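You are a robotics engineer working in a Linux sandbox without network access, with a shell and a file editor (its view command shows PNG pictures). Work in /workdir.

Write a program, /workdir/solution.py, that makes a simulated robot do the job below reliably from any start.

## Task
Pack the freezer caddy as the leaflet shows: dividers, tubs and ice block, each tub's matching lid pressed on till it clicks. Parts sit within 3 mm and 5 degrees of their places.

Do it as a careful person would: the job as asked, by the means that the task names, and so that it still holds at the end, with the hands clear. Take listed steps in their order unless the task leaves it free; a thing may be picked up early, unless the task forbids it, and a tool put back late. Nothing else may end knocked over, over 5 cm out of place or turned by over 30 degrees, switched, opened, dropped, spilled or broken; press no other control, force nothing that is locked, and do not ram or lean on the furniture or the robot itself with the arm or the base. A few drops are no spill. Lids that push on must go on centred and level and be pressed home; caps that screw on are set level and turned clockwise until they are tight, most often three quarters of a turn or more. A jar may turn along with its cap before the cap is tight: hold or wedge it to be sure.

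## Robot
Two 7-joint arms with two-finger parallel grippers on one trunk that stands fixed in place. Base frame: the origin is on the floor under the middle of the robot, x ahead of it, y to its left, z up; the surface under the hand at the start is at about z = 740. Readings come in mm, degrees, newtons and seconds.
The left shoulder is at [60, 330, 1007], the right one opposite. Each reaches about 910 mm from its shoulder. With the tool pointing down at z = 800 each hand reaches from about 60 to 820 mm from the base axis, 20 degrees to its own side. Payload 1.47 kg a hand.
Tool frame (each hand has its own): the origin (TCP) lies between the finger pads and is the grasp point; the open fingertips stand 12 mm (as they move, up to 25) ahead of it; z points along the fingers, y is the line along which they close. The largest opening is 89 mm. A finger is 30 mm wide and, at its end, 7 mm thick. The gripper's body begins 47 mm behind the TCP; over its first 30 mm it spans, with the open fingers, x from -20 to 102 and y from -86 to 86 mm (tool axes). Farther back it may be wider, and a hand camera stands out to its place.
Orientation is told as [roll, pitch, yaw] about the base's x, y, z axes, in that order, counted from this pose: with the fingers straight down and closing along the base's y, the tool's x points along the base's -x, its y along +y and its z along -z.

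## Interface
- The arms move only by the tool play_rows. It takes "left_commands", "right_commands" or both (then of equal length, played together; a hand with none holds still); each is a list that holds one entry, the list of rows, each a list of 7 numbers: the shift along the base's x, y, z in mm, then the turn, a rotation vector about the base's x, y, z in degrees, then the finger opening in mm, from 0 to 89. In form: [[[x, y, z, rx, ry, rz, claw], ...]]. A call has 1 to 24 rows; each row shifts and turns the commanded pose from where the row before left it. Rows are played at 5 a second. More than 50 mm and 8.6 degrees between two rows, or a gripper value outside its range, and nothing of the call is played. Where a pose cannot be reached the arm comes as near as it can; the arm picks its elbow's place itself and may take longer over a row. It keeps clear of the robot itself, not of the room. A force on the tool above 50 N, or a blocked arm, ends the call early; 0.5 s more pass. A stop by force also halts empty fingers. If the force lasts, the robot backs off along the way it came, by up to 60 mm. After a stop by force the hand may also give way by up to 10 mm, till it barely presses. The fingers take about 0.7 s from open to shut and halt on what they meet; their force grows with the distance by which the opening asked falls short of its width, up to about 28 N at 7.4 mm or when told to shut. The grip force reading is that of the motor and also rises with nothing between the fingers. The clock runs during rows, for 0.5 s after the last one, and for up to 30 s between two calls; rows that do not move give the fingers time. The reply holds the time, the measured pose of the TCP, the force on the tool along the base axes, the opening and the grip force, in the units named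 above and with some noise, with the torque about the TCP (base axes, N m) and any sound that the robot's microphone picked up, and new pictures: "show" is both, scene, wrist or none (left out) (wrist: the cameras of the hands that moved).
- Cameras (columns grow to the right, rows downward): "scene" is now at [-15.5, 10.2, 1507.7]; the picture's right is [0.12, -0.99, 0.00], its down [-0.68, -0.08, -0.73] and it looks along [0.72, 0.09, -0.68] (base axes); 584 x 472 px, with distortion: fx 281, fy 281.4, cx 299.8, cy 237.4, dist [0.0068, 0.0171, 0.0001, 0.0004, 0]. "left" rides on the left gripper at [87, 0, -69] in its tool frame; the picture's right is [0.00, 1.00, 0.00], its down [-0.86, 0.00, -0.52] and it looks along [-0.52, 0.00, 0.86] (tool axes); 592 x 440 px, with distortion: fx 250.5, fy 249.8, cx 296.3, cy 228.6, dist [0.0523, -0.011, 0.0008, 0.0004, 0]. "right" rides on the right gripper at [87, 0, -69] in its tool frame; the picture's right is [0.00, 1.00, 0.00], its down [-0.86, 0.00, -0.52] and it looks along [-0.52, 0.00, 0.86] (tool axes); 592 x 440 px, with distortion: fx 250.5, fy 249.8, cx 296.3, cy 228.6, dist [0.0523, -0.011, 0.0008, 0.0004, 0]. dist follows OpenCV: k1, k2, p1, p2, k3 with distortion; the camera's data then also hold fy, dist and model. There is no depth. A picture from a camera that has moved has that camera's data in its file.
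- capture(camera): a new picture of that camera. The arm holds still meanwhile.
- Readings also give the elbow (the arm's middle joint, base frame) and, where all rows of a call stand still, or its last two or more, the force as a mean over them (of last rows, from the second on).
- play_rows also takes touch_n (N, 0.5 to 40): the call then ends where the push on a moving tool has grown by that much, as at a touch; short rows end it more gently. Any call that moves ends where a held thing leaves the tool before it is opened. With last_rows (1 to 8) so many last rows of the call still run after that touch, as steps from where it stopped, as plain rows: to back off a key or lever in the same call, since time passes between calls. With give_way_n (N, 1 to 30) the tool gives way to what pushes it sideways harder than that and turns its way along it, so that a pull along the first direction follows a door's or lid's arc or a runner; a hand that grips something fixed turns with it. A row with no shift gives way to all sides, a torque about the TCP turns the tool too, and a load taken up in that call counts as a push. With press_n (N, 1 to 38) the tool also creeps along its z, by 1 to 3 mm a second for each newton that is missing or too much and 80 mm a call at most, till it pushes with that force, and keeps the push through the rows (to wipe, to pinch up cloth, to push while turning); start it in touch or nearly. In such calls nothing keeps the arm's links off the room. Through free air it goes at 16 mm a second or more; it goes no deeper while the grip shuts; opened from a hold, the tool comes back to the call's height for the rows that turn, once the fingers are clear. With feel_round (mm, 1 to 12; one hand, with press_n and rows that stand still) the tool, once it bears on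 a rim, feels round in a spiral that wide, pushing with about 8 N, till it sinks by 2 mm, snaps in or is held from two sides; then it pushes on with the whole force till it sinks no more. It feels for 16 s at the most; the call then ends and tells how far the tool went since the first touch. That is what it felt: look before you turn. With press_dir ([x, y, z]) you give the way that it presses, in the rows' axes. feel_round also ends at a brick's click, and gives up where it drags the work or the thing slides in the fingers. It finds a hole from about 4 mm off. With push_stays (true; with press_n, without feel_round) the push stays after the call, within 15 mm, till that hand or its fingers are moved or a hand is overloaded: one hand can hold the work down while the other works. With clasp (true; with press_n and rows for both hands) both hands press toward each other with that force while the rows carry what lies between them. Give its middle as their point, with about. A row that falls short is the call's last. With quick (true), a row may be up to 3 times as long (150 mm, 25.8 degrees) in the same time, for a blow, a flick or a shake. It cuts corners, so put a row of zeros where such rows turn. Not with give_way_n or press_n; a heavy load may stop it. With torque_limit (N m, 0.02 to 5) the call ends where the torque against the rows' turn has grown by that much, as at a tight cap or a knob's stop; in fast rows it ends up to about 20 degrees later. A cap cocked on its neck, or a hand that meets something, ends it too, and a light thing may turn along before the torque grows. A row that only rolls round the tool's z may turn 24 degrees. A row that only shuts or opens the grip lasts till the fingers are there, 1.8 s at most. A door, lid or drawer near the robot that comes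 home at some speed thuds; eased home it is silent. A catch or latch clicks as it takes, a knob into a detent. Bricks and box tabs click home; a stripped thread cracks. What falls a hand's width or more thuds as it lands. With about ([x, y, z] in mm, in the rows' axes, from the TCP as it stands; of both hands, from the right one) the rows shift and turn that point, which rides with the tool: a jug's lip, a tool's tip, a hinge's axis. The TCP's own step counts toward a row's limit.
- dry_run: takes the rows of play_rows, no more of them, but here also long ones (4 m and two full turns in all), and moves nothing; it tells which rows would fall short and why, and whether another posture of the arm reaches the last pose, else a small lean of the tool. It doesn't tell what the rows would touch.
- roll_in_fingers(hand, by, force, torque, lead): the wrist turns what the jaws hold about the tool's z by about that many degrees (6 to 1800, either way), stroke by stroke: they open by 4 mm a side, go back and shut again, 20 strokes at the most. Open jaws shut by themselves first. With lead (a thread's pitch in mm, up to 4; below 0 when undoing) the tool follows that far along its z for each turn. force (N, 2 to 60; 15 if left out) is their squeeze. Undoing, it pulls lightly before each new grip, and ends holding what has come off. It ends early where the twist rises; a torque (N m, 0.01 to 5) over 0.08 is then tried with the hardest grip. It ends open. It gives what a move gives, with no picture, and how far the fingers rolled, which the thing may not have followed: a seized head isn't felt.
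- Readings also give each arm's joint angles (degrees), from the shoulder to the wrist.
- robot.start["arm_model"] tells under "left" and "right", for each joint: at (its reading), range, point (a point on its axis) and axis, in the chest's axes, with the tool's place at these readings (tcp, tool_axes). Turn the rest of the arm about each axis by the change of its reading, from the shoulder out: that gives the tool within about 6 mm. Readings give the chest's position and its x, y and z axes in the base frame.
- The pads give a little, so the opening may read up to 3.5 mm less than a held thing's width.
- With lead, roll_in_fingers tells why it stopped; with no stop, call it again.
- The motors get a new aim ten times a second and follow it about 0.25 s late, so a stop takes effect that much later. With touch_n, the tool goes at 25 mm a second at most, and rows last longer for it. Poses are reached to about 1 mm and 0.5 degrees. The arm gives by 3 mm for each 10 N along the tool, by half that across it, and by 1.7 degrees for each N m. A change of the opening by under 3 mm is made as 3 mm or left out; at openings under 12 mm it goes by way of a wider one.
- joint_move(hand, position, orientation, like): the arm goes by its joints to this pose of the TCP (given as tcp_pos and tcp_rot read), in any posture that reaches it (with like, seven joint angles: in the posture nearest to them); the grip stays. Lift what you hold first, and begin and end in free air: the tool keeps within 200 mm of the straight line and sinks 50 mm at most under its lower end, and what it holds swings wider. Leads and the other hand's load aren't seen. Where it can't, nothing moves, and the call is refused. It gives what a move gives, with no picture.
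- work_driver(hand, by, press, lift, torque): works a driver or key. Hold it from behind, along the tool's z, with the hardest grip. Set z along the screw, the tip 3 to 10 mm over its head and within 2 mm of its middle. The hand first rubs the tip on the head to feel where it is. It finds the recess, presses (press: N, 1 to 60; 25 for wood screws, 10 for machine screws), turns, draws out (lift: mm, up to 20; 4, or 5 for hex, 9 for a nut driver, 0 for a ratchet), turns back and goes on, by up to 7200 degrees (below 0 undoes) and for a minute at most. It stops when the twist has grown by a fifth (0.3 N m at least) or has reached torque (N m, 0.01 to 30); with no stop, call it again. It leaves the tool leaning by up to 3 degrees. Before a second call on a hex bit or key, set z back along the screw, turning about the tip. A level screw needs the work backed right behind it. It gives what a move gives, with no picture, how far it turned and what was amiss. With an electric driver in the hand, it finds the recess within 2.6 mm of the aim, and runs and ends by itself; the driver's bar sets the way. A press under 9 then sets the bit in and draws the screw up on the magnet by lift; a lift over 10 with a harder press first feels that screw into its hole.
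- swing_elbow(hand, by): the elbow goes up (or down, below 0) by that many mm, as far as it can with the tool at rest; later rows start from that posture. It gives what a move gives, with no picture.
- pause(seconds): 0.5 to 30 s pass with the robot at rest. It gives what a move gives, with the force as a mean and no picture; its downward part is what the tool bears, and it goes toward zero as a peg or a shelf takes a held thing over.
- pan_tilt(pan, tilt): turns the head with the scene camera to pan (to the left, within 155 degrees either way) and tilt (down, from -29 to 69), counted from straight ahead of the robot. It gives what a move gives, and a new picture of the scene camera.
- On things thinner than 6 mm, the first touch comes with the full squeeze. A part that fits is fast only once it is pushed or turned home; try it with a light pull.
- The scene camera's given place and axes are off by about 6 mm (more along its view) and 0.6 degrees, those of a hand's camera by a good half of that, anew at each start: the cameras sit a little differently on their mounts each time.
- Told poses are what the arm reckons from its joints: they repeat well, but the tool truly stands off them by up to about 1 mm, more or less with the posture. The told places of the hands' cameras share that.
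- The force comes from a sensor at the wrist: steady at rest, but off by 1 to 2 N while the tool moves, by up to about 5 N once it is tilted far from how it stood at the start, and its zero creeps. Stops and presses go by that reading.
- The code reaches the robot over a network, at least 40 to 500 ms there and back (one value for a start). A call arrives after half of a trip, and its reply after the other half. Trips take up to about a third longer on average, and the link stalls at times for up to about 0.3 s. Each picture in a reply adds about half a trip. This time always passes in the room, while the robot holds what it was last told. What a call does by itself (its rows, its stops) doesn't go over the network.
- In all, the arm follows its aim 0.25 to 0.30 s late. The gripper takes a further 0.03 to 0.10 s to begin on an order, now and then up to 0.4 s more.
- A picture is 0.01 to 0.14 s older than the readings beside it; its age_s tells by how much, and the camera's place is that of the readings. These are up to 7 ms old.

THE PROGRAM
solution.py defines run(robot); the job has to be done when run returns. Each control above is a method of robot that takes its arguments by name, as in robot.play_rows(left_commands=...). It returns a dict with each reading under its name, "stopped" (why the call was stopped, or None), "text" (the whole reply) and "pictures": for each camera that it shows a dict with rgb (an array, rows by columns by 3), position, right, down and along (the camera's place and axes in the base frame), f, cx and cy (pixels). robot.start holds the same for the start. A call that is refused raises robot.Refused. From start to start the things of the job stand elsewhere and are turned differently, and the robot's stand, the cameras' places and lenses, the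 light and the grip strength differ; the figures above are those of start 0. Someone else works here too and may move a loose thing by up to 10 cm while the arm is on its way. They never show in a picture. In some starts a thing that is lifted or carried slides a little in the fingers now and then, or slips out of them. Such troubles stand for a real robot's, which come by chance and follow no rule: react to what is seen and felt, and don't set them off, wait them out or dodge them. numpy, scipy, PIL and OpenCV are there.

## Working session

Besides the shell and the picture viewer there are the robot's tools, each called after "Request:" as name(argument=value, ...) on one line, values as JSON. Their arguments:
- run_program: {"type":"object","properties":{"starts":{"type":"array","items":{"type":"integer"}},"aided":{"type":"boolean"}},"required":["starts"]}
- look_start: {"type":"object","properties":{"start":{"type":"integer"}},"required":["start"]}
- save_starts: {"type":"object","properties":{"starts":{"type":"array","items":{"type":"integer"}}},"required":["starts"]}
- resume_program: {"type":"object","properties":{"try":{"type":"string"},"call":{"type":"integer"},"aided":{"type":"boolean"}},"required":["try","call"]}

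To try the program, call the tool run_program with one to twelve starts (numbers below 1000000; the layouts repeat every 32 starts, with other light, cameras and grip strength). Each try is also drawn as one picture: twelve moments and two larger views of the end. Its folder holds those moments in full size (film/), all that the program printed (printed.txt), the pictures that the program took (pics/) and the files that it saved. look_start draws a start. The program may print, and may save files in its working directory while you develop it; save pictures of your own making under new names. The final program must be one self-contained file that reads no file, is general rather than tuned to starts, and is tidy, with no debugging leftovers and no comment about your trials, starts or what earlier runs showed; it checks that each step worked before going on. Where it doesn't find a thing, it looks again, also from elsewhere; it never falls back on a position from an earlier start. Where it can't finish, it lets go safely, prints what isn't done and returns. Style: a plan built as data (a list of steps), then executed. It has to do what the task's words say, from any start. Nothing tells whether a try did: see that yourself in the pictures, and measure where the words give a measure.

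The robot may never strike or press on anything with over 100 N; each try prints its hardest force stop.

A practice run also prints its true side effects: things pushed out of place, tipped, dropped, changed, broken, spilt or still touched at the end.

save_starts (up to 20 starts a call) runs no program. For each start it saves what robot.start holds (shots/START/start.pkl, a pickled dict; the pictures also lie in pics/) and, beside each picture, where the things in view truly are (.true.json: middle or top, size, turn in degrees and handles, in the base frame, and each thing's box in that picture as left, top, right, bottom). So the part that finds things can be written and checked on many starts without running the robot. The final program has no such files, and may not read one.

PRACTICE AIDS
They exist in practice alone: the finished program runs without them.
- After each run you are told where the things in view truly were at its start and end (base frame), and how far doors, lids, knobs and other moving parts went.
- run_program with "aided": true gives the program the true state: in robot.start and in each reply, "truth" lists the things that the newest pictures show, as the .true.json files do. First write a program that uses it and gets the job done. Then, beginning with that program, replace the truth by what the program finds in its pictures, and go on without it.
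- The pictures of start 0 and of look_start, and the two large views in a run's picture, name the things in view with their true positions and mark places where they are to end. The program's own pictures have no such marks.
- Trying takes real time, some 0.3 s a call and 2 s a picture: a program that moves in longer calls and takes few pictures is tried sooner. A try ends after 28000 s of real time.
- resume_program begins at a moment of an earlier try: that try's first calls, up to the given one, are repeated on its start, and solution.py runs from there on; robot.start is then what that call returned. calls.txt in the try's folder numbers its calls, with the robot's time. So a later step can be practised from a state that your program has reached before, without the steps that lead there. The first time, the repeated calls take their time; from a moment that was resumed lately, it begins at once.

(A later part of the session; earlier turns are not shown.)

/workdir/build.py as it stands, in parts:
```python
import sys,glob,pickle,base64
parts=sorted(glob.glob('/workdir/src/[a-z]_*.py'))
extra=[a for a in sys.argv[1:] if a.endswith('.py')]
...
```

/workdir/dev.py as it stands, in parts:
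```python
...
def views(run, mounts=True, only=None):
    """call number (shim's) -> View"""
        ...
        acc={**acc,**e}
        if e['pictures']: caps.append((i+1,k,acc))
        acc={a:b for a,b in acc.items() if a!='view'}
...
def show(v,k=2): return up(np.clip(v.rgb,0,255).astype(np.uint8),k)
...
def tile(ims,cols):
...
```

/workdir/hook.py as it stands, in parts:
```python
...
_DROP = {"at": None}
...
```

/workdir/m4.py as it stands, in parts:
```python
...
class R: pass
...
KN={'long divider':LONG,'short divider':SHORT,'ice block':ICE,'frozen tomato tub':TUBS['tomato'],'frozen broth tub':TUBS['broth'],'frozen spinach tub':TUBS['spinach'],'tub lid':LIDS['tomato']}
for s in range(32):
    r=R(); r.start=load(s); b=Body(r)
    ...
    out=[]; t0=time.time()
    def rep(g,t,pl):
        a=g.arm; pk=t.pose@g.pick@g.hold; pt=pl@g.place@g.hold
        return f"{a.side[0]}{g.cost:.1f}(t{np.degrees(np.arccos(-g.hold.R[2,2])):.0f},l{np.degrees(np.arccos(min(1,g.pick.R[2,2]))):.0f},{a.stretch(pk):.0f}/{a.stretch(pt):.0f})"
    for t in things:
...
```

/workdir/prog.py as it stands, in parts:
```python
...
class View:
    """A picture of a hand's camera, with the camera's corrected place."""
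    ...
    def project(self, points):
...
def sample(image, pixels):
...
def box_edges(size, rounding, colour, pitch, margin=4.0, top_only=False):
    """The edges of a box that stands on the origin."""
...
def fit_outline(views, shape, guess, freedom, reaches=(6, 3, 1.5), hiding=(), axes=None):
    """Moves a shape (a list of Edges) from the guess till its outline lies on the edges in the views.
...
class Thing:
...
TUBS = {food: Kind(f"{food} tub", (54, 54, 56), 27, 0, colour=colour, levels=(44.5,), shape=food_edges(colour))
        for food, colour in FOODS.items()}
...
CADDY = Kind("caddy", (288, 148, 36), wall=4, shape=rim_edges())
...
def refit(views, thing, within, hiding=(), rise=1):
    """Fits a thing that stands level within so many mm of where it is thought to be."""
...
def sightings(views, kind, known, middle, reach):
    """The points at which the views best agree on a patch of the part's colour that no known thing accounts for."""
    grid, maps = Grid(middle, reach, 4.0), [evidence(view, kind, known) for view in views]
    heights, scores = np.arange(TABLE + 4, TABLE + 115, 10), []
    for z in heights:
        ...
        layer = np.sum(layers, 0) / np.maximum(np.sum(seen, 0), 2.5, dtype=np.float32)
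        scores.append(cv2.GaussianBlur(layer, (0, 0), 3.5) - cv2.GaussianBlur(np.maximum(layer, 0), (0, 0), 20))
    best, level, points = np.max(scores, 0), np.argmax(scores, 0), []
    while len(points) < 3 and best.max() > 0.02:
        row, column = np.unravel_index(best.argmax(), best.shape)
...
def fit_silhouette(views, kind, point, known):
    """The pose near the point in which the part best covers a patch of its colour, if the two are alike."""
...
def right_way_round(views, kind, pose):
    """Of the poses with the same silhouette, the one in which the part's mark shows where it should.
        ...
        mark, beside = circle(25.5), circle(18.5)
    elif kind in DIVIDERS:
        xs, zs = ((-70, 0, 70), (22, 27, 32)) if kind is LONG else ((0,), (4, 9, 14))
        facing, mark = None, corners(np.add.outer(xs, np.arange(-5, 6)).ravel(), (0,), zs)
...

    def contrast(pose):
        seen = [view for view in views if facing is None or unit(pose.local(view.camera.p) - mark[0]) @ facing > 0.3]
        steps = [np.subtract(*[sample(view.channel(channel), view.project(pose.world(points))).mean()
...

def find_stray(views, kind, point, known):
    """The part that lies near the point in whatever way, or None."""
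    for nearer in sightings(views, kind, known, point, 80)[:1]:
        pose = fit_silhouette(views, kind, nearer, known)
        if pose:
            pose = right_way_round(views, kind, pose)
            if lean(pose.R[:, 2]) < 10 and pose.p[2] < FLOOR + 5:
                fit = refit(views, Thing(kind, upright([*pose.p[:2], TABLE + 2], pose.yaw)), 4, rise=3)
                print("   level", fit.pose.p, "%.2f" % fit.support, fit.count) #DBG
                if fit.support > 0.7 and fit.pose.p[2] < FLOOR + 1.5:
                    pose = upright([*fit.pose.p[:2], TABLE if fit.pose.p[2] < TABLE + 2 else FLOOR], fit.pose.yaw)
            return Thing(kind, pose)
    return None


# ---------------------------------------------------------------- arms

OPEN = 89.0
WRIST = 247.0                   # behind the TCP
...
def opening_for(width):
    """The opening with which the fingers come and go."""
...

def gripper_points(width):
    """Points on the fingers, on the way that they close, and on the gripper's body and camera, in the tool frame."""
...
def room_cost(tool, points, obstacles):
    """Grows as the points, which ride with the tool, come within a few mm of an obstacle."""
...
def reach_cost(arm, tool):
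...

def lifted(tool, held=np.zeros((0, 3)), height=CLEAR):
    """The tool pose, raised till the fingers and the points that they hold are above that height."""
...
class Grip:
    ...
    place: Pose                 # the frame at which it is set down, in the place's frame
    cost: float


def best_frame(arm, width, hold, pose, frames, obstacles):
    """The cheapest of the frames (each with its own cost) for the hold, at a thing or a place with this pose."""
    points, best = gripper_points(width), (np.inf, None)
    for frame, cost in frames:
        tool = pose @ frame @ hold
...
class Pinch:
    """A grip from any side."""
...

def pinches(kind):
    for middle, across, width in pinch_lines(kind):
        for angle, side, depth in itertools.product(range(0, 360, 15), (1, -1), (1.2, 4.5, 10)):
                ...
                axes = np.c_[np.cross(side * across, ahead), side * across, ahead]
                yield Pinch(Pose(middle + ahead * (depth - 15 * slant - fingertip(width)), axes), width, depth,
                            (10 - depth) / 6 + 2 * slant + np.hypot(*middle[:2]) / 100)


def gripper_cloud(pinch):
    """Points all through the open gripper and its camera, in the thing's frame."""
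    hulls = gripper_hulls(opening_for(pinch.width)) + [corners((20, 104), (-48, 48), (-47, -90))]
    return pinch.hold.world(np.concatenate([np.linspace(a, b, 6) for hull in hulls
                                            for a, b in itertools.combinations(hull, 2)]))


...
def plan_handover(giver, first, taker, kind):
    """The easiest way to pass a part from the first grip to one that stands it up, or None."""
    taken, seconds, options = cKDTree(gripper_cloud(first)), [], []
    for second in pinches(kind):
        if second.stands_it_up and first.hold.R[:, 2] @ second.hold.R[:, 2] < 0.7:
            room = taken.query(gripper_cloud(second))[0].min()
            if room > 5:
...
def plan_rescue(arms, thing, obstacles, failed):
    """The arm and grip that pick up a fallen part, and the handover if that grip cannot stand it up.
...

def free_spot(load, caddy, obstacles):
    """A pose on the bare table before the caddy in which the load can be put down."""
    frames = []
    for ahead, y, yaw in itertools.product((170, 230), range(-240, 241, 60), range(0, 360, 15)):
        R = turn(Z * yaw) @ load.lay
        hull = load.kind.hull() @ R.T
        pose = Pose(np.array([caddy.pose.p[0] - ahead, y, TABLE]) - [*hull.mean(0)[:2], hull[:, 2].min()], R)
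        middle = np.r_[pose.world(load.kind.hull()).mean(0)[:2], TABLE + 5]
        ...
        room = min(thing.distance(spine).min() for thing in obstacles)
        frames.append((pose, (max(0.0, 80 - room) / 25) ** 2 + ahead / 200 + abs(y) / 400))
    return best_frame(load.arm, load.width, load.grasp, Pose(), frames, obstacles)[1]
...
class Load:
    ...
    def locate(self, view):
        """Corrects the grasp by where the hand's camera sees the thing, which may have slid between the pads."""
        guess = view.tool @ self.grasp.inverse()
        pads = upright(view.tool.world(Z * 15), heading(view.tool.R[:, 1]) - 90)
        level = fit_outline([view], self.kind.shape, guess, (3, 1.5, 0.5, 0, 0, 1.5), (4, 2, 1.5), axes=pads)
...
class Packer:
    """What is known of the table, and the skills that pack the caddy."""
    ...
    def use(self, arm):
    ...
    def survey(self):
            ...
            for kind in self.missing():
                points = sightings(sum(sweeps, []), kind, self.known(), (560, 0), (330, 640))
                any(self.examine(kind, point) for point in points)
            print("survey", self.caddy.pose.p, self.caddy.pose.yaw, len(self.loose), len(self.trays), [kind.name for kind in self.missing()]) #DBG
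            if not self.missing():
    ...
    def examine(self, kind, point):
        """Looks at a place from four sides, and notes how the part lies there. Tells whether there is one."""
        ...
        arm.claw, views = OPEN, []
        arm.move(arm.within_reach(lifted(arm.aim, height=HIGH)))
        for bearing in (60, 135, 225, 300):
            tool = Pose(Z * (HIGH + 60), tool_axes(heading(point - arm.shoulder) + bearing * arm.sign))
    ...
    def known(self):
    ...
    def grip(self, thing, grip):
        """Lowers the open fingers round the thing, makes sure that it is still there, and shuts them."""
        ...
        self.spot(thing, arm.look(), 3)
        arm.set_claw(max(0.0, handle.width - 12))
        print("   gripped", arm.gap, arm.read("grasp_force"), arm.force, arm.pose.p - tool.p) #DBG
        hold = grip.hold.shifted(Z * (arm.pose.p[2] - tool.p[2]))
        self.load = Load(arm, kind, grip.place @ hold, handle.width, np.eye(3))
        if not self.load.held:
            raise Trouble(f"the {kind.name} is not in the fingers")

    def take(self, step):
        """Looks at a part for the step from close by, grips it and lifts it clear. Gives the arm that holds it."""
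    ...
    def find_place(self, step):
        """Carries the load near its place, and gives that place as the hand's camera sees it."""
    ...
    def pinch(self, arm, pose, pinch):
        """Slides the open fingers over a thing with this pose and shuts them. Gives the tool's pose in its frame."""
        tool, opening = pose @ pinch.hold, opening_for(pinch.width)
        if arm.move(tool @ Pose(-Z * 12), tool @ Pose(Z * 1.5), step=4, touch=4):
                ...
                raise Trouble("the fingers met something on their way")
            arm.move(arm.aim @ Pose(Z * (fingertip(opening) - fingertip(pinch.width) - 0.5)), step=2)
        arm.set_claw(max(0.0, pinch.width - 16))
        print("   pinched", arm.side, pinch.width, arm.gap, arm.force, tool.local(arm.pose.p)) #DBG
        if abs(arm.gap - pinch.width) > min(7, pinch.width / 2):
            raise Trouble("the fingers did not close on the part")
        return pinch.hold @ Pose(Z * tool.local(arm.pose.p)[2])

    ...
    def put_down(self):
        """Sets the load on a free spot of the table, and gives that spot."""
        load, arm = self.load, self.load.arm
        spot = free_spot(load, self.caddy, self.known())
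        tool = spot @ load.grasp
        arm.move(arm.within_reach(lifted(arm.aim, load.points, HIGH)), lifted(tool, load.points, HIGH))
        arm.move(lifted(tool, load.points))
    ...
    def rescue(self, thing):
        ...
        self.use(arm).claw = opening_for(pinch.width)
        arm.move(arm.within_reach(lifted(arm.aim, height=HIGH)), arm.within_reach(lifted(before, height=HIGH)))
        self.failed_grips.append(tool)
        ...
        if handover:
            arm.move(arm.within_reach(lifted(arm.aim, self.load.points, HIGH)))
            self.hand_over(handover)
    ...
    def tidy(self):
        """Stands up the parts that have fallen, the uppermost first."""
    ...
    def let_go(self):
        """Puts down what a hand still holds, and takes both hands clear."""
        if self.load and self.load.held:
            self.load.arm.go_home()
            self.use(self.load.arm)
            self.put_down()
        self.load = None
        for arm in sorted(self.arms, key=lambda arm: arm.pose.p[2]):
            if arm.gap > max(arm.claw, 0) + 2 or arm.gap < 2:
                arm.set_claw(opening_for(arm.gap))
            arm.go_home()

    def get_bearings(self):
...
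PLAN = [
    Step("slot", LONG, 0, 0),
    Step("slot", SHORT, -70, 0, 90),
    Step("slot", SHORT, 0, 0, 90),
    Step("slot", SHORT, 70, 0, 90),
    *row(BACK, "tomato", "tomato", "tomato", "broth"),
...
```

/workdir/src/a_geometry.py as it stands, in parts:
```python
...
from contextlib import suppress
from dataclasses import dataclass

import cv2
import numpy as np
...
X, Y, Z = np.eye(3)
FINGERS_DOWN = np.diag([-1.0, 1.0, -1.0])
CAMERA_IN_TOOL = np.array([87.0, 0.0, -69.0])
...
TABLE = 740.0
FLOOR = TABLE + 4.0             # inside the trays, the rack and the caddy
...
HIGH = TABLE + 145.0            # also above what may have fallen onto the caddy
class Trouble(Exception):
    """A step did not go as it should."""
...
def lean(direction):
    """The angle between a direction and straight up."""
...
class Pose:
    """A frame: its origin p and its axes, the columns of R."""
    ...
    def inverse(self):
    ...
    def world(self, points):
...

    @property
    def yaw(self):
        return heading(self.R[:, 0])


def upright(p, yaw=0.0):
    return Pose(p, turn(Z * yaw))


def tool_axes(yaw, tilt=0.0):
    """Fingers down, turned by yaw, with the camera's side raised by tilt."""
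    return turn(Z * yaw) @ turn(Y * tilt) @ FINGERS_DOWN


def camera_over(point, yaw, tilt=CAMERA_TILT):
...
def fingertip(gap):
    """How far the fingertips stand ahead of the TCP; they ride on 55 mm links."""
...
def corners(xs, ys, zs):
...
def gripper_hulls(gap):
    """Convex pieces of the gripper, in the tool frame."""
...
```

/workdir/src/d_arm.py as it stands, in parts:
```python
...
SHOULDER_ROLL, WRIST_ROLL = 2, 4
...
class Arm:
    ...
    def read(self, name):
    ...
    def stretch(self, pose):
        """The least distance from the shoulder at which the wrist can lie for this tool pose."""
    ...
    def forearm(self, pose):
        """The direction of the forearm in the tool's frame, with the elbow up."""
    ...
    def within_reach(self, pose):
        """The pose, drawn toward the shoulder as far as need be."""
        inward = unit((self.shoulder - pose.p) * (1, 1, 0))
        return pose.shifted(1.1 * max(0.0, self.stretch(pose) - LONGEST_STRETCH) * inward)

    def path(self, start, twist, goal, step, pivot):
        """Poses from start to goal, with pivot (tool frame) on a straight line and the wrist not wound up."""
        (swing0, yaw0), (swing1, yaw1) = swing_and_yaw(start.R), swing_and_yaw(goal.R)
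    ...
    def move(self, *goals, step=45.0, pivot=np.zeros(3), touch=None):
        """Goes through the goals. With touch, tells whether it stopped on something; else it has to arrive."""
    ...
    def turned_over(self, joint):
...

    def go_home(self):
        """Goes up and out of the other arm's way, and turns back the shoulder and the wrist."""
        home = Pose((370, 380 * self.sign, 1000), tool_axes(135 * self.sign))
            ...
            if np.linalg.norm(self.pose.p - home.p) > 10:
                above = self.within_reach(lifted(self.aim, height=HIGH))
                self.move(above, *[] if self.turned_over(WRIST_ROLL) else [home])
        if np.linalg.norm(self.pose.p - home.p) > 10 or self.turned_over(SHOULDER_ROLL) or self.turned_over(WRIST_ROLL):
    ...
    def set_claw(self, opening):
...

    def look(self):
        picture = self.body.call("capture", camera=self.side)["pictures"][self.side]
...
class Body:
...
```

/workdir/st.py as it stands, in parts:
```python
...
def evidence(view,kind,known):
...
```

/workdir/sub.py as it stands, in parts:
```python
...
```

```bash
cd /workdir && python3 - <<'E'
from sub import *
sub(F,'''
    @property
    def held(self):
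        return self.width - min(3.5, self.width / 2) < self.arm.gap < self.width + 2.5
''','')
sub(F,'''        arm.set_claw(max(0.0, handle.width - 12))
''','''        arm.shut_on(handle.width, 3)
''')
sub(F,'''        if not self.load.held:
            raise Trouble(f"the {kind.name} is not in the fingers")
''','')
sub(F,'''        arm.set_claw(max(0.0, pinch.width - 16))
''','''        arm.shut_on(pinch.width, 7)
''')
sub(F,'''        if abs(arm.gap - pinch.width) > min(7, pinch.width / 2):
            raise Trouble("the fingers did not close on the part")
''','')
sub(D,'''    def look(self):''','''    @property
    def holding(self):
        return self.gap > self.claw + 2

    def shut_on(self, width, within):
        """Grips something of about that width, or else opens again."""
        opening = self.claw
        self.set_claw(max(0.0, width - within - 9))
        gap = self.gap
        if not self.holding or abs(gap - width) > within:
            self.set_claw(opening)
            raise Trouble(f"the {self.side} fingers shut to {gap:.0f} mm instead of {width:.0f} mm")

    def look(self):''')
sub(D,'''    def go_home(self):
        """Goes up''','''    def way_up(self, held=NOTHING):
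        """Poses that lead straight up, and on till the hand is clear of whatever may have fallen."""
        return lifted(self.aim, held), self.within_reach(lifted(self.aim, held, HIGH))

    def go_home(self):
        """Goes up''')
sub(D,'''                above = self.within_reach(lifted(self.aim, height=HIGH))
                self.move(above, *[] if self.turned_over(WRIST_ROLL) else [home])''','''                self.move(*self.way_up(), *[] if self.turned_over(WRIST_ROLL) else [home])''')
sub(A,'FINGERS_DOWN =','NOTHING = np.zeros((0, 3))\nFINGERS_DOWN =')
sub(E_,'held=np.zeros((0, 3))','held=NOTHING')
sub(F,'        arm.move(arm.within_reach(lifted(arm.aim, height=HIGH)))\n','        arm.move(*arm.way_up())\n')
sub(F,'arm.move(arm.within_reach(lifted(arm.aim, load.points, HIGH)), lifted','arm.move(*arm.way_up(load.points), lifted')
sub(F,'arm.move(arm.within_reach(lifted(arm.aim, height=HIGH)), arm','arm.move(*arm.way_up(), arm')
sub(F,'arm.move(arm.within_reach(lifted(arm.aim, self.load.points, HIGH)))','arm.move(*arm.way_up(self.load.points))')
sub(F,'''        if self.load and self.load.held:
            self.load.arm.go_home()
            self.use(self.load.arm)
            self.put_down()
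''','''        if self.load and self.load.arm.holding:
            self.use(self.load.arm)
            self.put_down()
''')
sub(F,'''            if arm.gap > max(arm.claw, 0) + 2 or arm.gap < 2:
                arm.set_claw(opening_for(arm.gap))
''','')
sub(F,'''                points = sightings(sum(sweeps, []), kind, self.known(), (560, 0), (330, 640))
                any(self.examine(kind, point) for point in points)
''','''                for point in sightings(sum(sweeps, []), kind, self.known(), (560, 0), (330, 640)):
                    if self.examine(kind, point):
                        break
''')
sub(F,'''        guess = view.tool @ self.grasp.inverse()
''','''        if not self.arm.holding:
            raise Trouble(f"the {self.kind.name} has slipped out of the fingers")
        guess = view.tool @ self.grasp.inverse()
''')
sub('m4.py','def rep(g,t,pl):','def rep(g,t,pl):')
sub('m4.py','{a.stretch(pk):.0f}/{a.stretch(pt):.0f})','{a.stretch(pk):.0f}/{a.stretch(pt):.0f},b{lean(a.forearm(pk)):.0f}/{lean(a.forearm(pt)):.0f})')
sub('m4.py','for s in range(32):','import sys\nfor s in map(int,sys.argv[1:]):')
sub('m4.py','cost>4','cost>5')
E
python3 build.py; (timeout 560 python3 m4.py 0 1 2 3 5 8 13 > m4a.txt &) ; timeout 560 python3 m4.py 15 17 21 24 27 30 31 > m4b.txt; sleep 15; cat m4a.txt m4b.txt | cut -c1-330
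```

```text
1717 lines
0 14s [584.0, 62.0] -89.0 
1 14s [567.0, -40.0] -83.0 
2 13s [527.0, 95.0] 170.0 long divider:l6.2(t10,l8,625/305,b55/17)
3 15s [543.0, 56.0] -82.0 
5 15s [585.0, 1.0] -92.0 
8 13s [523.0, 9.0] 107.0 
13 14s [560.0, 170.0] -98.0 
15 14s [563.0, -15.0] -101.0 long divider:l6.7(t30,l8,631/484,b57/49)
17 14s [522.0, 104.0] -87.0 
21 14s [530.0, 89.0] 27.0 
24 15s [480.0, 39.0] 0.0 
27 14s [482.0, 4.0] 14.0 
30 14s [518.0, 155.0] -101.0 
31 15s [517.0, -81.0] -89.0 
```

```bash
cd /workdir && cat > m19.py <<'E'
from dev import *
from tools import load
ims=[]
for s in range(32):
    st=load(s); pic=st['pictures']['scene']
    v=View(pic,Pose((0,0,3000)),10)
    xs,ys=np.meshgrid(np.arange(950,100,-6.),np.arange(800,-800,-6.),indexing='ij')
    im=np.uint8(np.clip(sample(v.rgb,v.project(np.dstack([xs,ys,0*xs+740]))),0,255))
    for x in (300,400): im[int((950-x)/6),::4]=(255,0,255)
    cv2.putText(im,str(s),(2,14),0,0.5,(255,255,0),1); ims.append(im)
save('a',tile(ims,6))
E
python3 m19.py
```

```text
(no output)
```

View /workdir/view/a.png

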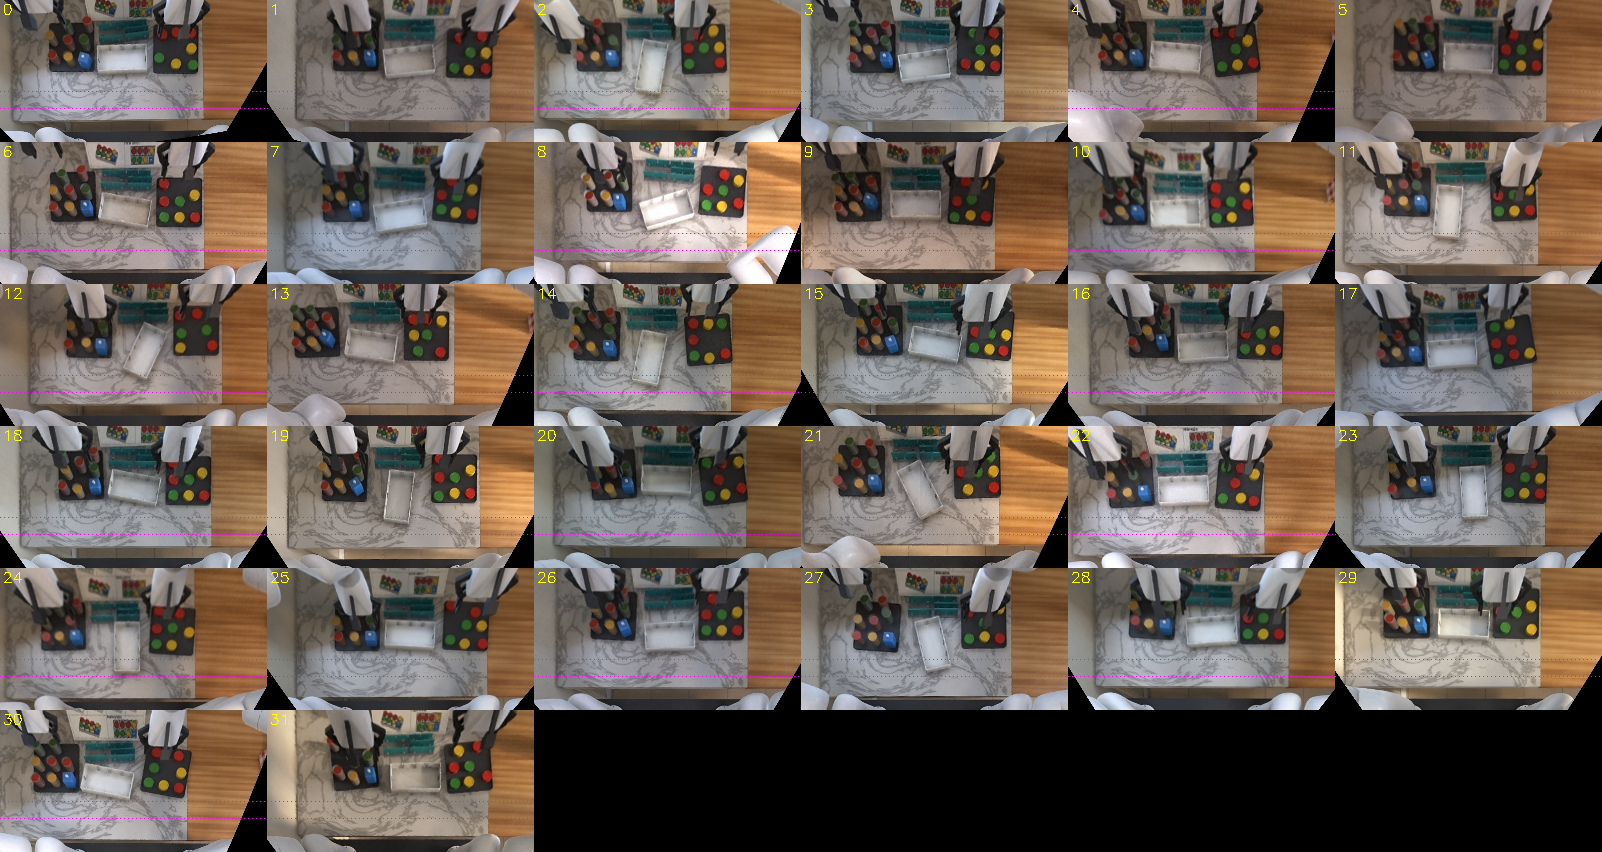

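```bash
cd /workdir && python3 - <<'E'
from sub import *
sub(N,'def free_spot(load, caddy, obstacles):','def free_spot(load, obstacles):')
sub(N,'on the bare table before the caddy in','on the bare table before the robot in')
sub(N,'for ahead, y, yaw in itertools.product((170, 230), range(-240, 241, 60)','for x, y, yaw in itertools.product((360, 420), range(-240, 301, 60)')
sub(N,'np.array([caddy.pose.p[0] - ahead, y, TABLE])','np.array([x, y, TABLE])')
sub(N,' + ahead / 200 + abs(y) / 400',' + abs(y) / 400')
sub(F,'free_spot(load, self.caddy, self.known())','free_spot(load, self.known())')
E
python3 build.py; cat > m20.py <<'E'
from dev import *
import st,sys,time,prog
from tools import load
D=pickle.load(open('drops.pkl','rb'))
costs=[]
prog.print=lambda *a: costs.append(a[1]) if 'rescue' in a[0] else None
class Rb: pass
for k in sys.argv[1:]:
    R=pickle.load(open(f'fit_{k}.pkl','rb'))
    for i,pose in R.items():
        g=D[i]
        if i in (4,15,28,39) or g['truth']['tilt']<5: continue
        st.prep(g); K=st.KN[g['kind']]; r=Rb(); r.start=load(int(g['run'].split('start')[1])); b=Body(r)
        p=right_way_round(g['views'],K,pose); known=st.known_of(g)
        for v in g['views']:
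            for t in v.truth:
                if 'caddy' in t['name']: cad=Thing(CADDY,upright((*t['centre'][:2],740),t['yaw']))
        t0=time.time()
        try:
            arm,pinch,h=plan_rescue((b.left,b.right),Thing(K,p),known+[cad],[])
            tool=p@pinch.hold
            print(i,g['kind'][:9],np.int32(g['truth']['centre']),g['truth']['tilt'],arm.side[0],'c%.1f'%min(costs[-1]),'d',pinch.depth,'l%.0f'%lean(-tool.R[:,2]),'room %.1f'%room_cost(tool,gripper_points(pinch.width),known+[cad]),'r%.1f'%reach_cost(arm,tool),*(('H%.1f'%h.cost,h.pinch.depth,'%.0f/%.0f'%(lean(-(h.pose@pinch.hold).R[:,2]),lean(-(h.pose@h.pinch.hold).R[:,2]))) if h else ()),'%.0fs'%(time.time()-t0),flush=True)
        except Trouble as e: print(i,g['kind'],e)
        for v in g['views']: v.rgb=None; v.maps={}
E
(timeout 560 python3 m20.py lid ice > m4a.txt &) ; timeout 560 python3 m20.py divider tub > m4b.txt; cat m4a.txt m4b.txt
```

```text
1717 lines
2 red lid [ 548 -194  755] 160 r c4.6 d 10 l9 room 0.0 r0.3 H4.3 4.5 75/75 5s
14 red lid [ 583 -364  756] 13 r c1.2 d 4.5 l13 room 0.0 r0.0 0s
25 red lid [ 568 -163  750] 180 r c5.8 d 4.5 l1 room 0.0 r0.0 H5.7 4.5 90/90 6s
26 red lid [ 654 -169  757] 14 r c1.2 d 4.5 l13 room 0.0 r0.0 0s
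27 red lid [ 491 -237  759] 18 l c1.8 d 4.5 l20 room 0.0 r0.2 1s
35 red lid [ 671 -293  757] 14 r c1.0 d 4.5 l6 room 0.0 r0.0 0s
36 red lid [ 648 -205  754] 16 r c1.5 d 4.5 l16 room 0.0 r0.1 0s
44 red lid [ 663 -174  764] 180 r c5.6 d 4.5 l11 room 0.0 r0.0 H5.0 4.5 83/83 5s
45 red lid [ 527 -250  755] 18 l c1.7 d 4.5 l20 room 0.0 r0.1 1s
53 red lid [ 683 -131  748] 176 r c5.8 d 4.5 l5 room 0.0 r0.0 H5.7 4.5 90/90 5s
54 red lid [ 558 -348  757] 14 r c1.6 d 4.5 l18 room 0.0 r0.2 0s
61 red lid [ 658 -195  753] 7 r c1.0 d 4.5 l7 room 0.0 r0.0 0s
68 red lid [ 617 -257  753] 7 r c1.0 d 4.5 l7 room 0.0 r0.0 0s
76 red lid [621  -4 750] 180 l c10.9 d 4.5 l4 room 5.1 r0.1 H5.7 4.5 90/90 6s
77 red lid [ 718 -162  754] 8 r c1.0 d 4.5 l7 room 0.0 r0.0 0s
88 red lid [ 659 -359  758] 16 r c1.4 d 4.5 l17 room 0.0 r0.1 0s
89 red lid [ 566 -296  753] 6 r c1.0 d 4.5 l6 room 0.0 r0.0 1s
90 red lid [ 527 -430  757] 13 r c1.3 d 4.5 l14 room 0.0 r0.0 0s
20 ice block [473 112 768] 90 l c2.9 d 10 l0 room 0.0 r0.1 H1.3 10 45/45 20s
42 ice block [398 107 768] 90 l c3.0 d 10 l0 room 0.0 r0.1 H1.3 10 45/45 21s
50 ice block [ 404 -124  768] 90 r c2.8 d 10 l0 room 0.0 r0.0 H1.3 10 45/45 19s
83 ice block [417  81 768] 90 l c2.9 d 10 l1 room 0.0 r0.1 H1.3 10 30/30 18s
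93 ice block [ 312 -132  773] 161 r c3.5 d 10 l20 room 0.0 r0.0 H1.3 10 30/30 20s
0 short div [680 -96 742] 90 r c7.4 d 1.2 l2 room 0.3 r0.2 H1.4 10 45/45 13s
1 short div [701 -91 746] 90 r c4.5 d 1.2 l1 room 0.0 r0.0 H1.6 10 45/45 13s
9 short div [637 -40 781] 91 l c5.5 d 1.2 l13 room 0.0 r0.2 H1.7 10 45/45 12s
30 long divi [567 -50 764] 91 l c3.4 d 10 l8 room 0.0 r0.1 H1.6 10 45/45 13s
31 short div [644 -69 779] 97 l c4.8 d 1.2 l7 room 0.0 r0.1 H1.4 10 45/45 14s
58 short div [505  -3 781] 90 l c4.2 d 4.5 l4 room 0.0 r0.1 H1.8 10 45/45 13s
64 short div [672  22 742] 90 r c9.1 d 1.2 l15 room 0.0 r0.3 H1.4 10 45/45 13s
72 short div [680 -33 744] 98 r c14.0 d 1.2 l12 room 1.6 r0.2 H1.4 10 45/45 12s
73 short div [709 -16 758] 93 r c5.5 d 4.5 l6 room 0.1 r0.2 H4.1 10 79/79 12s
84 short div [527 171 782] 89 r c4.1 d 10 l12 room 0.0 r0.2 H1.4 10 45/45 13s
86 short div [ 644 -119  744] 95 r c5.8 d 1.2 l4 room 0.0 r0.2 H1.4 10 45/45 13s
87 short div [ 640 -165  748] 85 r c5.0 d 1.2 l3 room 0.1 r0.5 H1.6 10 45/45 13s
94 short div [656 119 758] 52 l c30.3 d 1.2 l42 room 0.6 r11.5 H1.4 10 45/45 13s
95 short div [689 -45 770] 7 r c0.5 d 10 l8 room 0.0 r0.2 0s
10 tomato tu [690 339 769] 85 l c12.0 d 1.2 l33 room 0.6 r3.7 H5.0 1.2 38/38 35s
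21 tomato tu [643 250 773] 57 l c3.8 d 4.5 l31 room 0.2 r1.0 26s
23 tomato tu [720 274 766] 86 l c3.5 d 10 l8 room 0.0 r0.1 H2.7 4.5 45/45 37s
32 tomato tu [616 139 765] 85 r c3.6 d 10 l10 room 0.0 r0.0 H2.7 4.5 46/46 35s
38 spinach t [644 211 772] 77 l c4.7 d 4.5 l45 room 0.2 r0.3 10s
48 spinach t [568 109 776] 13 r c0.2 d 10 l5 room 0.0 r0.2 1s
52 tomato tu [719  65 769] 85 l c3.2 d 10 l12 room 0.0 r0.2 H1.5 10 38/38 31s
55 spinach t [585 169 765] 85 l c8.3 d 1.2 l34 room 2.3 r0.0 H1.4 10 45/45 29s
65 tomato tu [631 115 765] 86 l c3.1 d 10 l6 room 0.0 r0.3 H1.4 10 38/38 31s
66 tomato tu [574  51 769] 85 l c10.9 d 1.2 l24 room 5.6 r0.0 H1.6 10 38/38 32s
75 tomato tu [550 132 779] 42 l c1.7 d 1.2 l9 room 0.0 r0.1 1s
85 tomato tu [597 309 767] 90 l c7.3 d 1.2 l38 room 0.1 r0.1 H2.7 10 45/45 34s
91 spinach t [486 -62 769] 85 r c1.0 d 10 l8 room 0.9 r0.0 1s
98 spinach t [551 212 778] 14 l c0.3 d 10 l6 room 0.0 r0.2 1s
```

```bash
cd /workdir && python3 - <<'E'
from sub import *
sub(A,'from dataclasses import dataclass\n','from dataclasses import dataclass\nfrom functools import lru_cache\n')
sub(E_,'def gripper_points(width):','@lru_cache(maxsize=None)\ndef gripper_points(width):')
sub(N,'''def gripper_cloud(pinch):
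    """Points all through the open gripper and its camera, in the thing's frame."""
    hulls = gripper_hulls(opening_for(pinch.width)) + [corners((20, 104), (-48, 48), (-47, -90))]
    return pinch.hold.world(np.concatenate([np.linspace(a, b, 6) for hull in hulls
                                            for a, b in itertools.combinations(hull, 2)]))
''','''@lru_cache(maxsize=None)
def gripper_cloud(width):
    """Points all through the open gripper and its camera, in the tool frame."""
    hulls = gripper_hulls(opening_for(width)) + [corners((20, 104), (-48, 48), (-47, -90))]
    return np.concatenate([np.linspace(a, b, 6) for hull in hulls for a, b in itertools.combinations(hull, 2)])
''')
sub(N,'''def pinches(kind):
    for middle''','''@lru_cache(maxsize=None)
def pinches(kind):
    options = []
    for middle''')
sub(N,'''                yield Pinch(Pose(middle + ahead * (depth - 15 * slant - fingertip(width)), axes), width, depth,
                            (10 - depth) / 6 + 2 * slant + np.hypot(*middle[:2]) / 100)
''','''                hold = Pose(middle + ahead * (depth - 15 * slant - fingertip(width)), axes)
                options.append(Pinch(hold, width, depth, (10 - depth) / 6 + 2 * slant + np.hypot(*middle[:2]) / 100,
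                                     lean(-ahead) < 35 and hold.world(gripper_points(width))[:, 2].min() > 1))
    return options
''')
sub(N,'''    cost: float

    @property
    def stands_it_up(self):
        """Whether the thing can be set upright on the table from this grip."""
        return lean(-self.hold.R[:, 2]) < 35 and self.hold.world(gripper_points(self.width))[:, 2].min() > 1
''','''    cost: float
    stands_it_up: bool          # whether the thing can be set upright on the table from this grip
''')
sub(N,'cKDTree(gripper_cloud(first))','cKDTree(first.hold.world(gripper_cloud(first.width)))')
sub(N,'taken.query(gripper_cloud(second))[0].min()','taken.query(second.hold.world(gripper_cloud(second.width)), distance_upper_bound=15)[0].min()')
E
cat > exp7.py <<'E'
def run(robot):
    global PLAN
    p = Packer(robot, PLAN)
    rng = np.random.default_rng(int(abs(robot.start["left_tcp_pos"][0] * 1000 + robot.start["right_tcp_pos"][1] * 10)))
    for i in (18, 1):
        _DROP["at"] = rng.uniform(0.3, 0.7)
        try:
            if p.unsure: p.get_bearings()
            p.find_place(PLAN[i]) if p.take(PLAN[i]) else None
        except Trouble as t:
            print("Trouble with", t)
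        p.get_bearings(); p.tidy()
    p.let_go()
E
python3 build.py hook.py exp7.py
```

```text
1752 lines
```

Request:
run_program(starts=[0,1], aided=true)

```text
start 0: the program ran to its end; ended at 293 s after 144 calls; force stops 0; side effects: none; picture: runs/020_start0/film.png
truly, at the start (base frame, mm): freezer caddy middle [584.0, 62.0, 758.0], turned -89.0 degrees; long divider middle [785.0, 57.0, 762.0], turned -84.0 degrees; short divider middle [706.0, 127.0, 762.0], turned -84.0 degrees; short divider middle [721.0, -28.0, 762.0], turned -84.0 degrees; short divider middle [757.0, -25.0, 762.0], turned -84.0 degrees; frozen tomato tub middle [672.0, 365.0, 772.0], turned -90.0 degrees; frozen tomato tub middle [589.0, 456.0, 772.0], turned 0.0 degrees; frozen tomato tub middle [781.0, 257.0, 772.0], turned 4.0 degrees; frozen broth tub middle [579.0, 366.0, 772.0], turned -90.0 degrees; frozen spinach tub middle [671.0, 274.0, 772.0], turned -90.0 degrees; frozen spinach tub middle [768.0, 374.0, 772.0], turned 65.0 degrees; frozen broth tub middle [702.0, 469.0, 772.0], turned -119.0 degrees; ice block middle [566.0, 277.0, 776.0], turned -16.0 degrees; tub lid middle [741.0, -348.0, 750.0], turned -60.0 degrees; tub lid middle [734.0, -178.0, 750.0], turned 27.0 degrees; tub lid middle [745.0, -261.0, 750.0], turned -91.0 degrees
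truly, at the end (base frame, mm): freezer caddy middle [583.0, 63.0, 758.0], turned -89.0 degrees; long divider middle [784.0, 57.0, 762.0], turned -84.0 degrees; short divider middle [587.0, 101.0, 746.0], turned -126.0 degrees; short divider middle [721.0, -28.0, 762.0], turned -84.0 degrees; short divider middle [757.0, -25.0, 762.0], turned -84.0 degrees; frozen tomato tub middle [672.0, 365.0, 772.0], turned -90.0 degrees; frozen tomato tub middle [589.0, 456.0, 772.0], turned 0.0 degrees; frozen tomato tub middle [781.0, 257.0, 772.0], turned 4.0 degrees; frozen broth tub middle [579.0, 366.0, 772.0], turned -90.0 degrees; frozen spinach tub middle [671.0, 274.0, 772.0], turned -90.0 degrees; frozen spinach tub middle [768.0, 374.0, 772.0], turned 65.0 degrees; frozen broth tub middle [702.0, 469.0, 772.0], turned -119.0 degrees; ice block middle [559.0, 152.0, 776.0], turned -39.0 degrees; tub lid middle [734.0, -178.0, 750.0], turned 27.0 degrees; tub lid middle [745.0, -261.0, 750.0], turned -91.0 degrees; tub lid middle [649.0, -350.0, 750.0], turned -91.0 degrees
e "solution.py", line 881, in shut_on
    raise Trouble(f"the {self.side} fingers shut to {gap:.0f} mm instead of {width:.0f} mm")
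<run_path>.Trouble: the right fingers shut to 20 mm instead of 36 mm

[70] Trouble with the left arm was stopped in row 1 (left hand): the held thing left the tool
[108] Trouble with the left arm was stopped in row 1 (left hand): the held thing left the tool

start 1: the program ran to its end; ended at 301 s after 164 calls; force stops 0; side effects: none; picture: runs/020_start1/film.png
truly, at the start (base frame, mm): freezer caddy middle [567.0, -40.0, 758.0], turned -83.0 degrees; long divider middle [791.0, -43.0, 762.0], turned -91.0 degrees; short divider middle [719.0, 35.0, 762.0], turned -91.0 degrees; short divider middle [718.0, -121.0, 762.0], turned -91.0 degrees; short divider middle [754.0, -121.0, 762.0], turned -91.0 degrees; frozen tomato tub middle [685.0, 267.0, 772.0], turned -92.0 degrees; frozen tomato tub middle [574.0, 364.0, 772.0], turned -90.0 degrees; frozen tomato tub middle [760.0, 181.0, 772.0], turned -90.0 degrees; frozen broth tub middle [574.0, 273.0, 772.0], turned -90.0 degrees; frozen spinach tub middle [667.0, 182.0, 772.0], turned -90.0 degrees; frozen spinach tub middle [664.0, 371.0, 772.0], turned 104.0 degrees; frozen broth tub middle [777.0, 281.0, 772.0], turned 59.0 degrees; ice block middle [574.0, 182.0, 776.0], turned -90.0 degrees; tub lid middle [534.0, -488.0, 750.0], turned -91.0 degrees; tub lid middle [713.0, -336.0, 750.0], turned -173.0 degrees; tub lid middle [726.0, -468.0, 750.0], turned 138.0 degrees
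truly, at the end (base frame, mm): freezer caddy middle [567.0, -41.0, 758.0], turned -83.0 degrees; long divider middle [790.0, -43.0, 762.0], turned -90.0 degrees; short divider middle [673.0, 29.0, 758.0], turned -113.0 degrees; short divider middle [718.0, -121.0, 762.0], turned -90.0 degrees; short divider middle [754.0, -121.0, 762.0], turned -90.0 degrees; frozen tomato tub middle [685.0, 267.0, 772.0], turned -92.0 degrees; frozen tomato tub middle [574.0, 364.0, 772.0], turned -90.0 degrees; frozen tomato tub middle [760.0, 181.0, 772.0], turned -90.0 degrees; frozen broth tub middle [574.0, 273.0, 772.0], turned -90.0 degrees; frozen spinach tub middle [667.0, 182.0, 772.0], turned -90.0 degrees; frozen spinach tub middle [664.0, 371.0, 772.0], turned 104.0 degrees; frozen broth tub middle [777.0, 281.0, 772.0], turned 59.0 degrees; ice block middle [536.0, 23.0, 776.0], turned -81.0 degrees; tub lid middle [534.0, -488.0, 750.0], turned -91.0 degrees; tub lid middle [713.0, -336.0, 750.0], turned -173.0 degrees; tub lid middle [726.0, -468.0, 750.0], turned 138.0 degrees
[69] Trouble with the left arm was stopped in row 1 (left hand): the held thing left the tool
[108] Trouble with the left arm was stopped in row 1 (left hand): the held thing left the tool
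```

```bash
cd /workdir && for s in 0 1; do grep -v "elbow\|unwound\|spot\|File\|^   *[a-z_.]*(" runs/020_start$s/out.txt | cut -c1-210 | head -32; echo; done
```

```text
[60] survey [582.93  60.98 740.  ] -88.98796025403072 19 1 []
[61]    take left cost 0.1 at [564.79 275.21 744.  ] tilt [0. 0. 0.] 174.06042699682462
[67]    gripped 15.6 27.9 [ 0.8 -0.6  2.1] [0.67 0.42 0.96]
[70] DROPPED left at 0.45 [546.6  59.9 901.5]
[70] Trouble with the left arm was stopped in row 1 (left hand): the held thing left the tool
[88]    sighting ice block [562. 148. 764.] 0.75
[98]    sighting ice block [558. 148. 754.] 0.73
[98]    silhouette 0.70 0.53 [557.15 150.82 772.69] 2
[98]    marks [84.74  6.    3.75  2.98  2.14  3.01]
[98]    level [557.93 150.43 744.59] 0.95 270
[98]    EXAMINED ice block [557.93 150.43 776.5 ] 0 True [([559.0, 152.0, 776.0], 0)]
[98] survey [582.36  61.7  740.  ] -88.82020629516751 19 1 []
[98]    take left cost 22.2 at [705.2  125.97 744.  ] tilt [0. 0. 0.] 95.71514371831537
[105]    gripped 3.9 25.5 [ 0.6 -0.6  0.4] [-0.16  0.81 -0.3 ]
[108] DROPPED left at 0.54 [627.1 139.1 899.3]
[108] Trouble with the left arm was stopped in row 1 (left hand): the held thing left the tool
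[126]    sighting short divider [606. 132. 744.] 0.57
[126]    sighting short divider [562.  72. 754.] 0.56
[136]    sighting short divider [550.  52. 744.] 0.55
[136]    sighting short divider [606. 132. 744.] 0.47
[136]    silhouette 0.73 0.76 [581.1  101.26 745.31] 96
[136]    marks [ 14.93 -14.93]
[136]    EXAMINED short divider [581.1  101.26 745.31] 96 False [([583.0, 102.0, 746.0], 90)]
[136] survey [582.3   61.59 740.  ] -88.81970295548956 19 2 []
[136]    rescue costs [ 6.71  6.69  7.97  6.99  8.47  7.66  9.16  8.    8.14  9.96 10.2  11.58]
[136]    RESCUE short divider right [-29.04 -26.26  18.  ] 36 1.2 [ 5.62 16.27  0.  ] -128.27122165898783 [22.   0.  41.8] 10 1.4 [ 0.08  0.71 -0.7 ] [ 0.08 -0.71 -0.7 ]
[141]    touched [ 0.59  0.24 -2.55] [ 0.3 -0.7  1.1]
[144] Traceback (most recent call last):
    try: _run(_Proxy(robot))
         ~~~~^^^^^^^^^^^^^^^
                      ~~~~~~^^
    _STATES[_BASE + len(_LOG)] = _state(self); return _tidy(self)

[59] survey [566.49 -41.29 740.  ] -83.34644599099727 19 2 []
[60]    take left cost 0.1 at [573.73 182.44 744.  ] tilt [0. 0. 0.] 164.7028296256438
[66]    gripped 15.6 27.8 [ 0.  -0.1  1.6] [ 0.45 -0.55  0.56]
[69] DROPPED left at 0.56 [ 504.9 -127.2  901.9]
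[69] Trouble with the left arm was stopped in row 1 (left hand): the held thing left the tool
[88]    sighting ice block [534.  20. 754.] 0.76
[98]    sighting ice block [534.  24. 754.] 0.76
[98]    silhouette 0.80 0.59 [535.43  23.59 771.81] 178
[98]    marks [ 6.   67.43 -0.44 -2.85  0.17  6.31]
[98]    level [535.94  23.53 744.13] 0.97 308
[98]    EXAMINED ice block [535.94  23.53 776.5 ] 0 True [([536.0, 23.0, 776.0], 0)]
[98] survey [566.54 -41.31 740.  ] -83.31301456847814 19 3 []
[98]    take left cost 7.4 at [719.94  36.64 744.  ] tilt [-4.  0.  0.] 89.546743443919
[105]    gripped 3.9 26.4 [0.  0.3 0.2] [-0.68  0.26  1.1 ]
[108] DROPPED left at 0.38 [636.6  45.7 891.4]
[108] Trouble with the left arm was stopped in row 1 (left hand): the held thing left the tool
[126] survey [566.38 -41.31 740.  ] -83.32007856133049 18 3 ['short divider']
[144] survey [566.38 -41.31 740.  ] -83.32007856133049 18 3 ['short divider']
[163] survey [566.38 -41.31 740.  ] -83.32007856133049 18 3 ['short divider']
```

```bash
cd /workdir && python3 - <<'E'
from dev import *
V=views('020_start1',only=range(109,127)); v=list(V.values())
W=views('020_start0',only=range(127,137)); w=list(W.values())
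save('a',tile([show(x,1) for x in (v[2],v[3],w[0],w[2])],2))
print([t for t in v[3].truth if 'short' in t['name']][0])
E
```

```text
{'name': 'short divider', 'centre': [673.0, 29.0, 758.0], 'size': [139.0, 4.0, 36.0], 'yaw': -113.0, 'tilt': 0, 'foot_top_z': [740.0, 776.0]}
```

View /workdir/view/a.png

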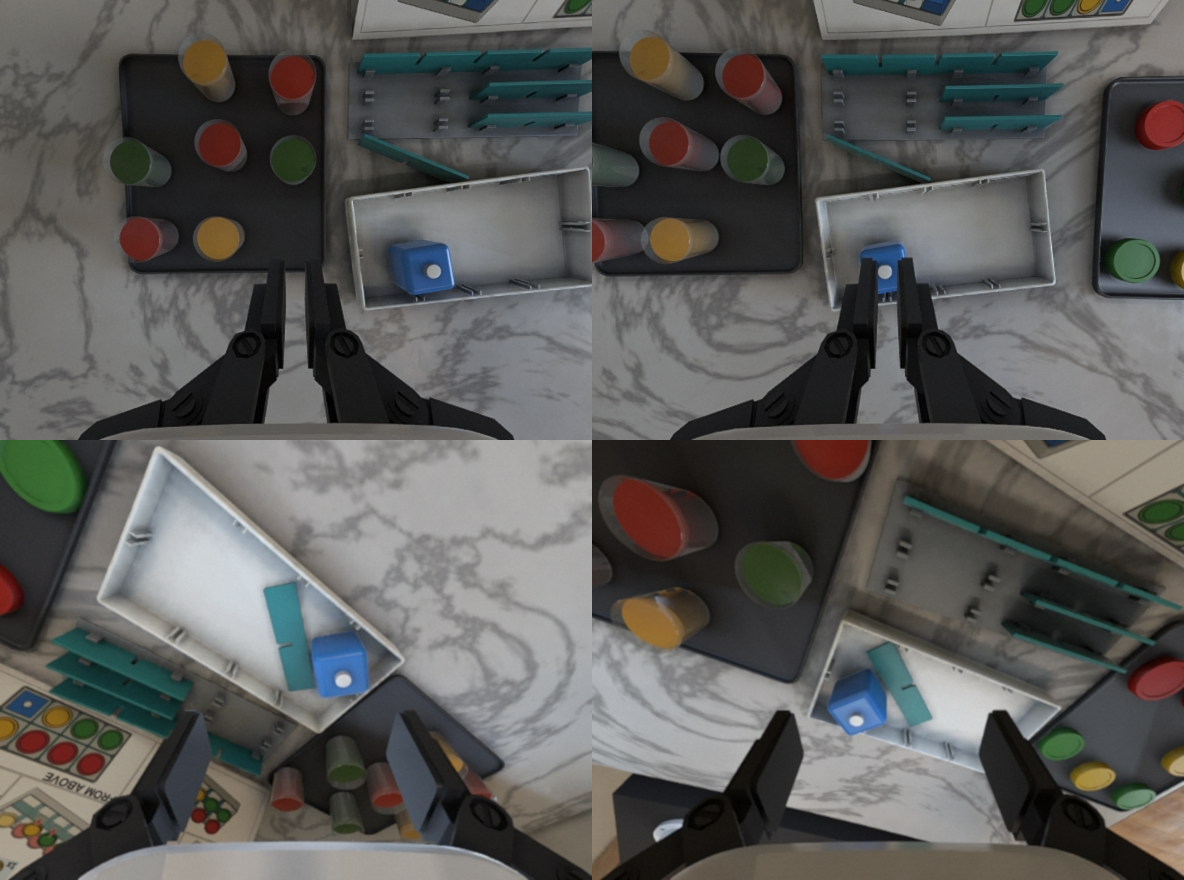

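```bash
cd /workdir && python3 - <<'E'
from sub import *
sub(W,'[evidence(view, kind, known) for view in views]\n    heights','[np.maximum(evidence(view, kind, known), 0) for view in views]\n    heights')
sub(W,'cv2.GaussianBlur(np.maximum(layer, 0), (0, 0), 20)','cv2.GaussianBlur(layer, (0, 0), 20)')
sub(W,'best.max() > 0.02','best.max() > 0.06')
s=open(W).read(); a=s.index('def find_stray')
s=s[:a]+'''def find_stray(views, kind, point, known):
    """The part that lies near the point in whatever way, or None."""
    nearer = sightings(views, kind, known, point, 80)
    pose = nearer and fit_silhouette(views, kind, nearer[0], known)
    if not pose:
        return None
    if kind not in TUBS.values():
        shape = [box_edges(kind.size, 0.3, kind.colour, 3, 3)] if kind in DIVIDERS else kind.shape
        fit = fit_outline(views, shape, pose, (3, 3, 3, 6, 4, 4 * bool(kind.period)), (5, 3, 2, 1.5))
        print("   outline", fit.change, "%.2f" % fit.support, fit.count) #DBG
        pose = right_way_round(views, kind, fit.pose if fit.support > 0.4 else pose)
    if lean(pose.R[:, 2]) < 10 and pose.p[2] < FLOOR + 5:
        fit = refit(views, Thing(kind, upright([*pose.p[:2], TABLE + 2], pose.yaw)), 4, rise=3)
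        print("   level", fit.pose.p, "%.2f" % fit.support, fit.count) #DBG
        if fit.support > 0.7 and fit.pose.p[2] < FLOOR + 1.5:
            pose = upright([*fit.pose.p[:2], TABLE if fit.pose.p[2] < TABLE + 2 else FLOOR], fit.pose.yaw)
    return Thing(kind, pose)
'''
open(W,'w').write(s)
sub(W,'''    elif kind in DIVIDERS:
        xs, zs''','''    else:
        xs, zs''')
sub(W,'''    else:
        return pose

    def contrast''','''
    def contrast''')
sub(F,'''            arm.move(arm.aim @ Pose(Z * (fingertip(opening) - fingertip(pinch.width) - 0.5)), step=2)
''','')
sub(F,'tool, opening = pose @ pinch.hold, opening_for(pinch.width)','tool = pose @ pinch.hold')
E
python3 build.py; cat > m21.py <<'E'
from dev import *
import st,sys,time,prog
D=pickle.load(open('drops.pkl','rb')); rng=np.random.default_rng(1)
msg={}
prog.print=lambda *a: msg.__setitem__(a[0].split()[0],a)
for i,g in enumerate(D):
    if not g['truth'] or len(g['views'])<5 or not any(k in g['kind'] for k in sys.argv[1:]) or i in (4,15,28,39): continue
    st.prep(g); K=st.KN[g['kind']]; t=g['truth']; msg.clear()
    th=find_stray(g['views'],K,t['centre']+rng.normal(0,10,3),st.known_of(g))
    line=f"{i} {g['kind'][:7]} z{t['centre'][2]:.0f} {t['tilt']}"
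    if th: line+=f"->{lean(th.pose.R[:,2]):.0f} {np.int32((th.pose.world(Z*K.size[2]/2)-t['centre']).round())}{' ST' if th.standing else ''}"
    else: line+=' NONE'
    print(line,msg.get('silhouette',[''])[0][14:],*[f'{k[0]}{msg[k][2]}' for k in('outline','level') if k in msg],flush=True)
    for v in g['views']: v.rgb=None; v.maps={}
E
(timeout 570 python3 m21.py lid divider > m4a.txt &) ; timeout 570 python3 m21.py tub ice > m4b.txt; sleep 20; paste -d'|' m4a.txt m4b.txt | column -t -s'|'
```

```text
1720 linesbash: column: command not found
```

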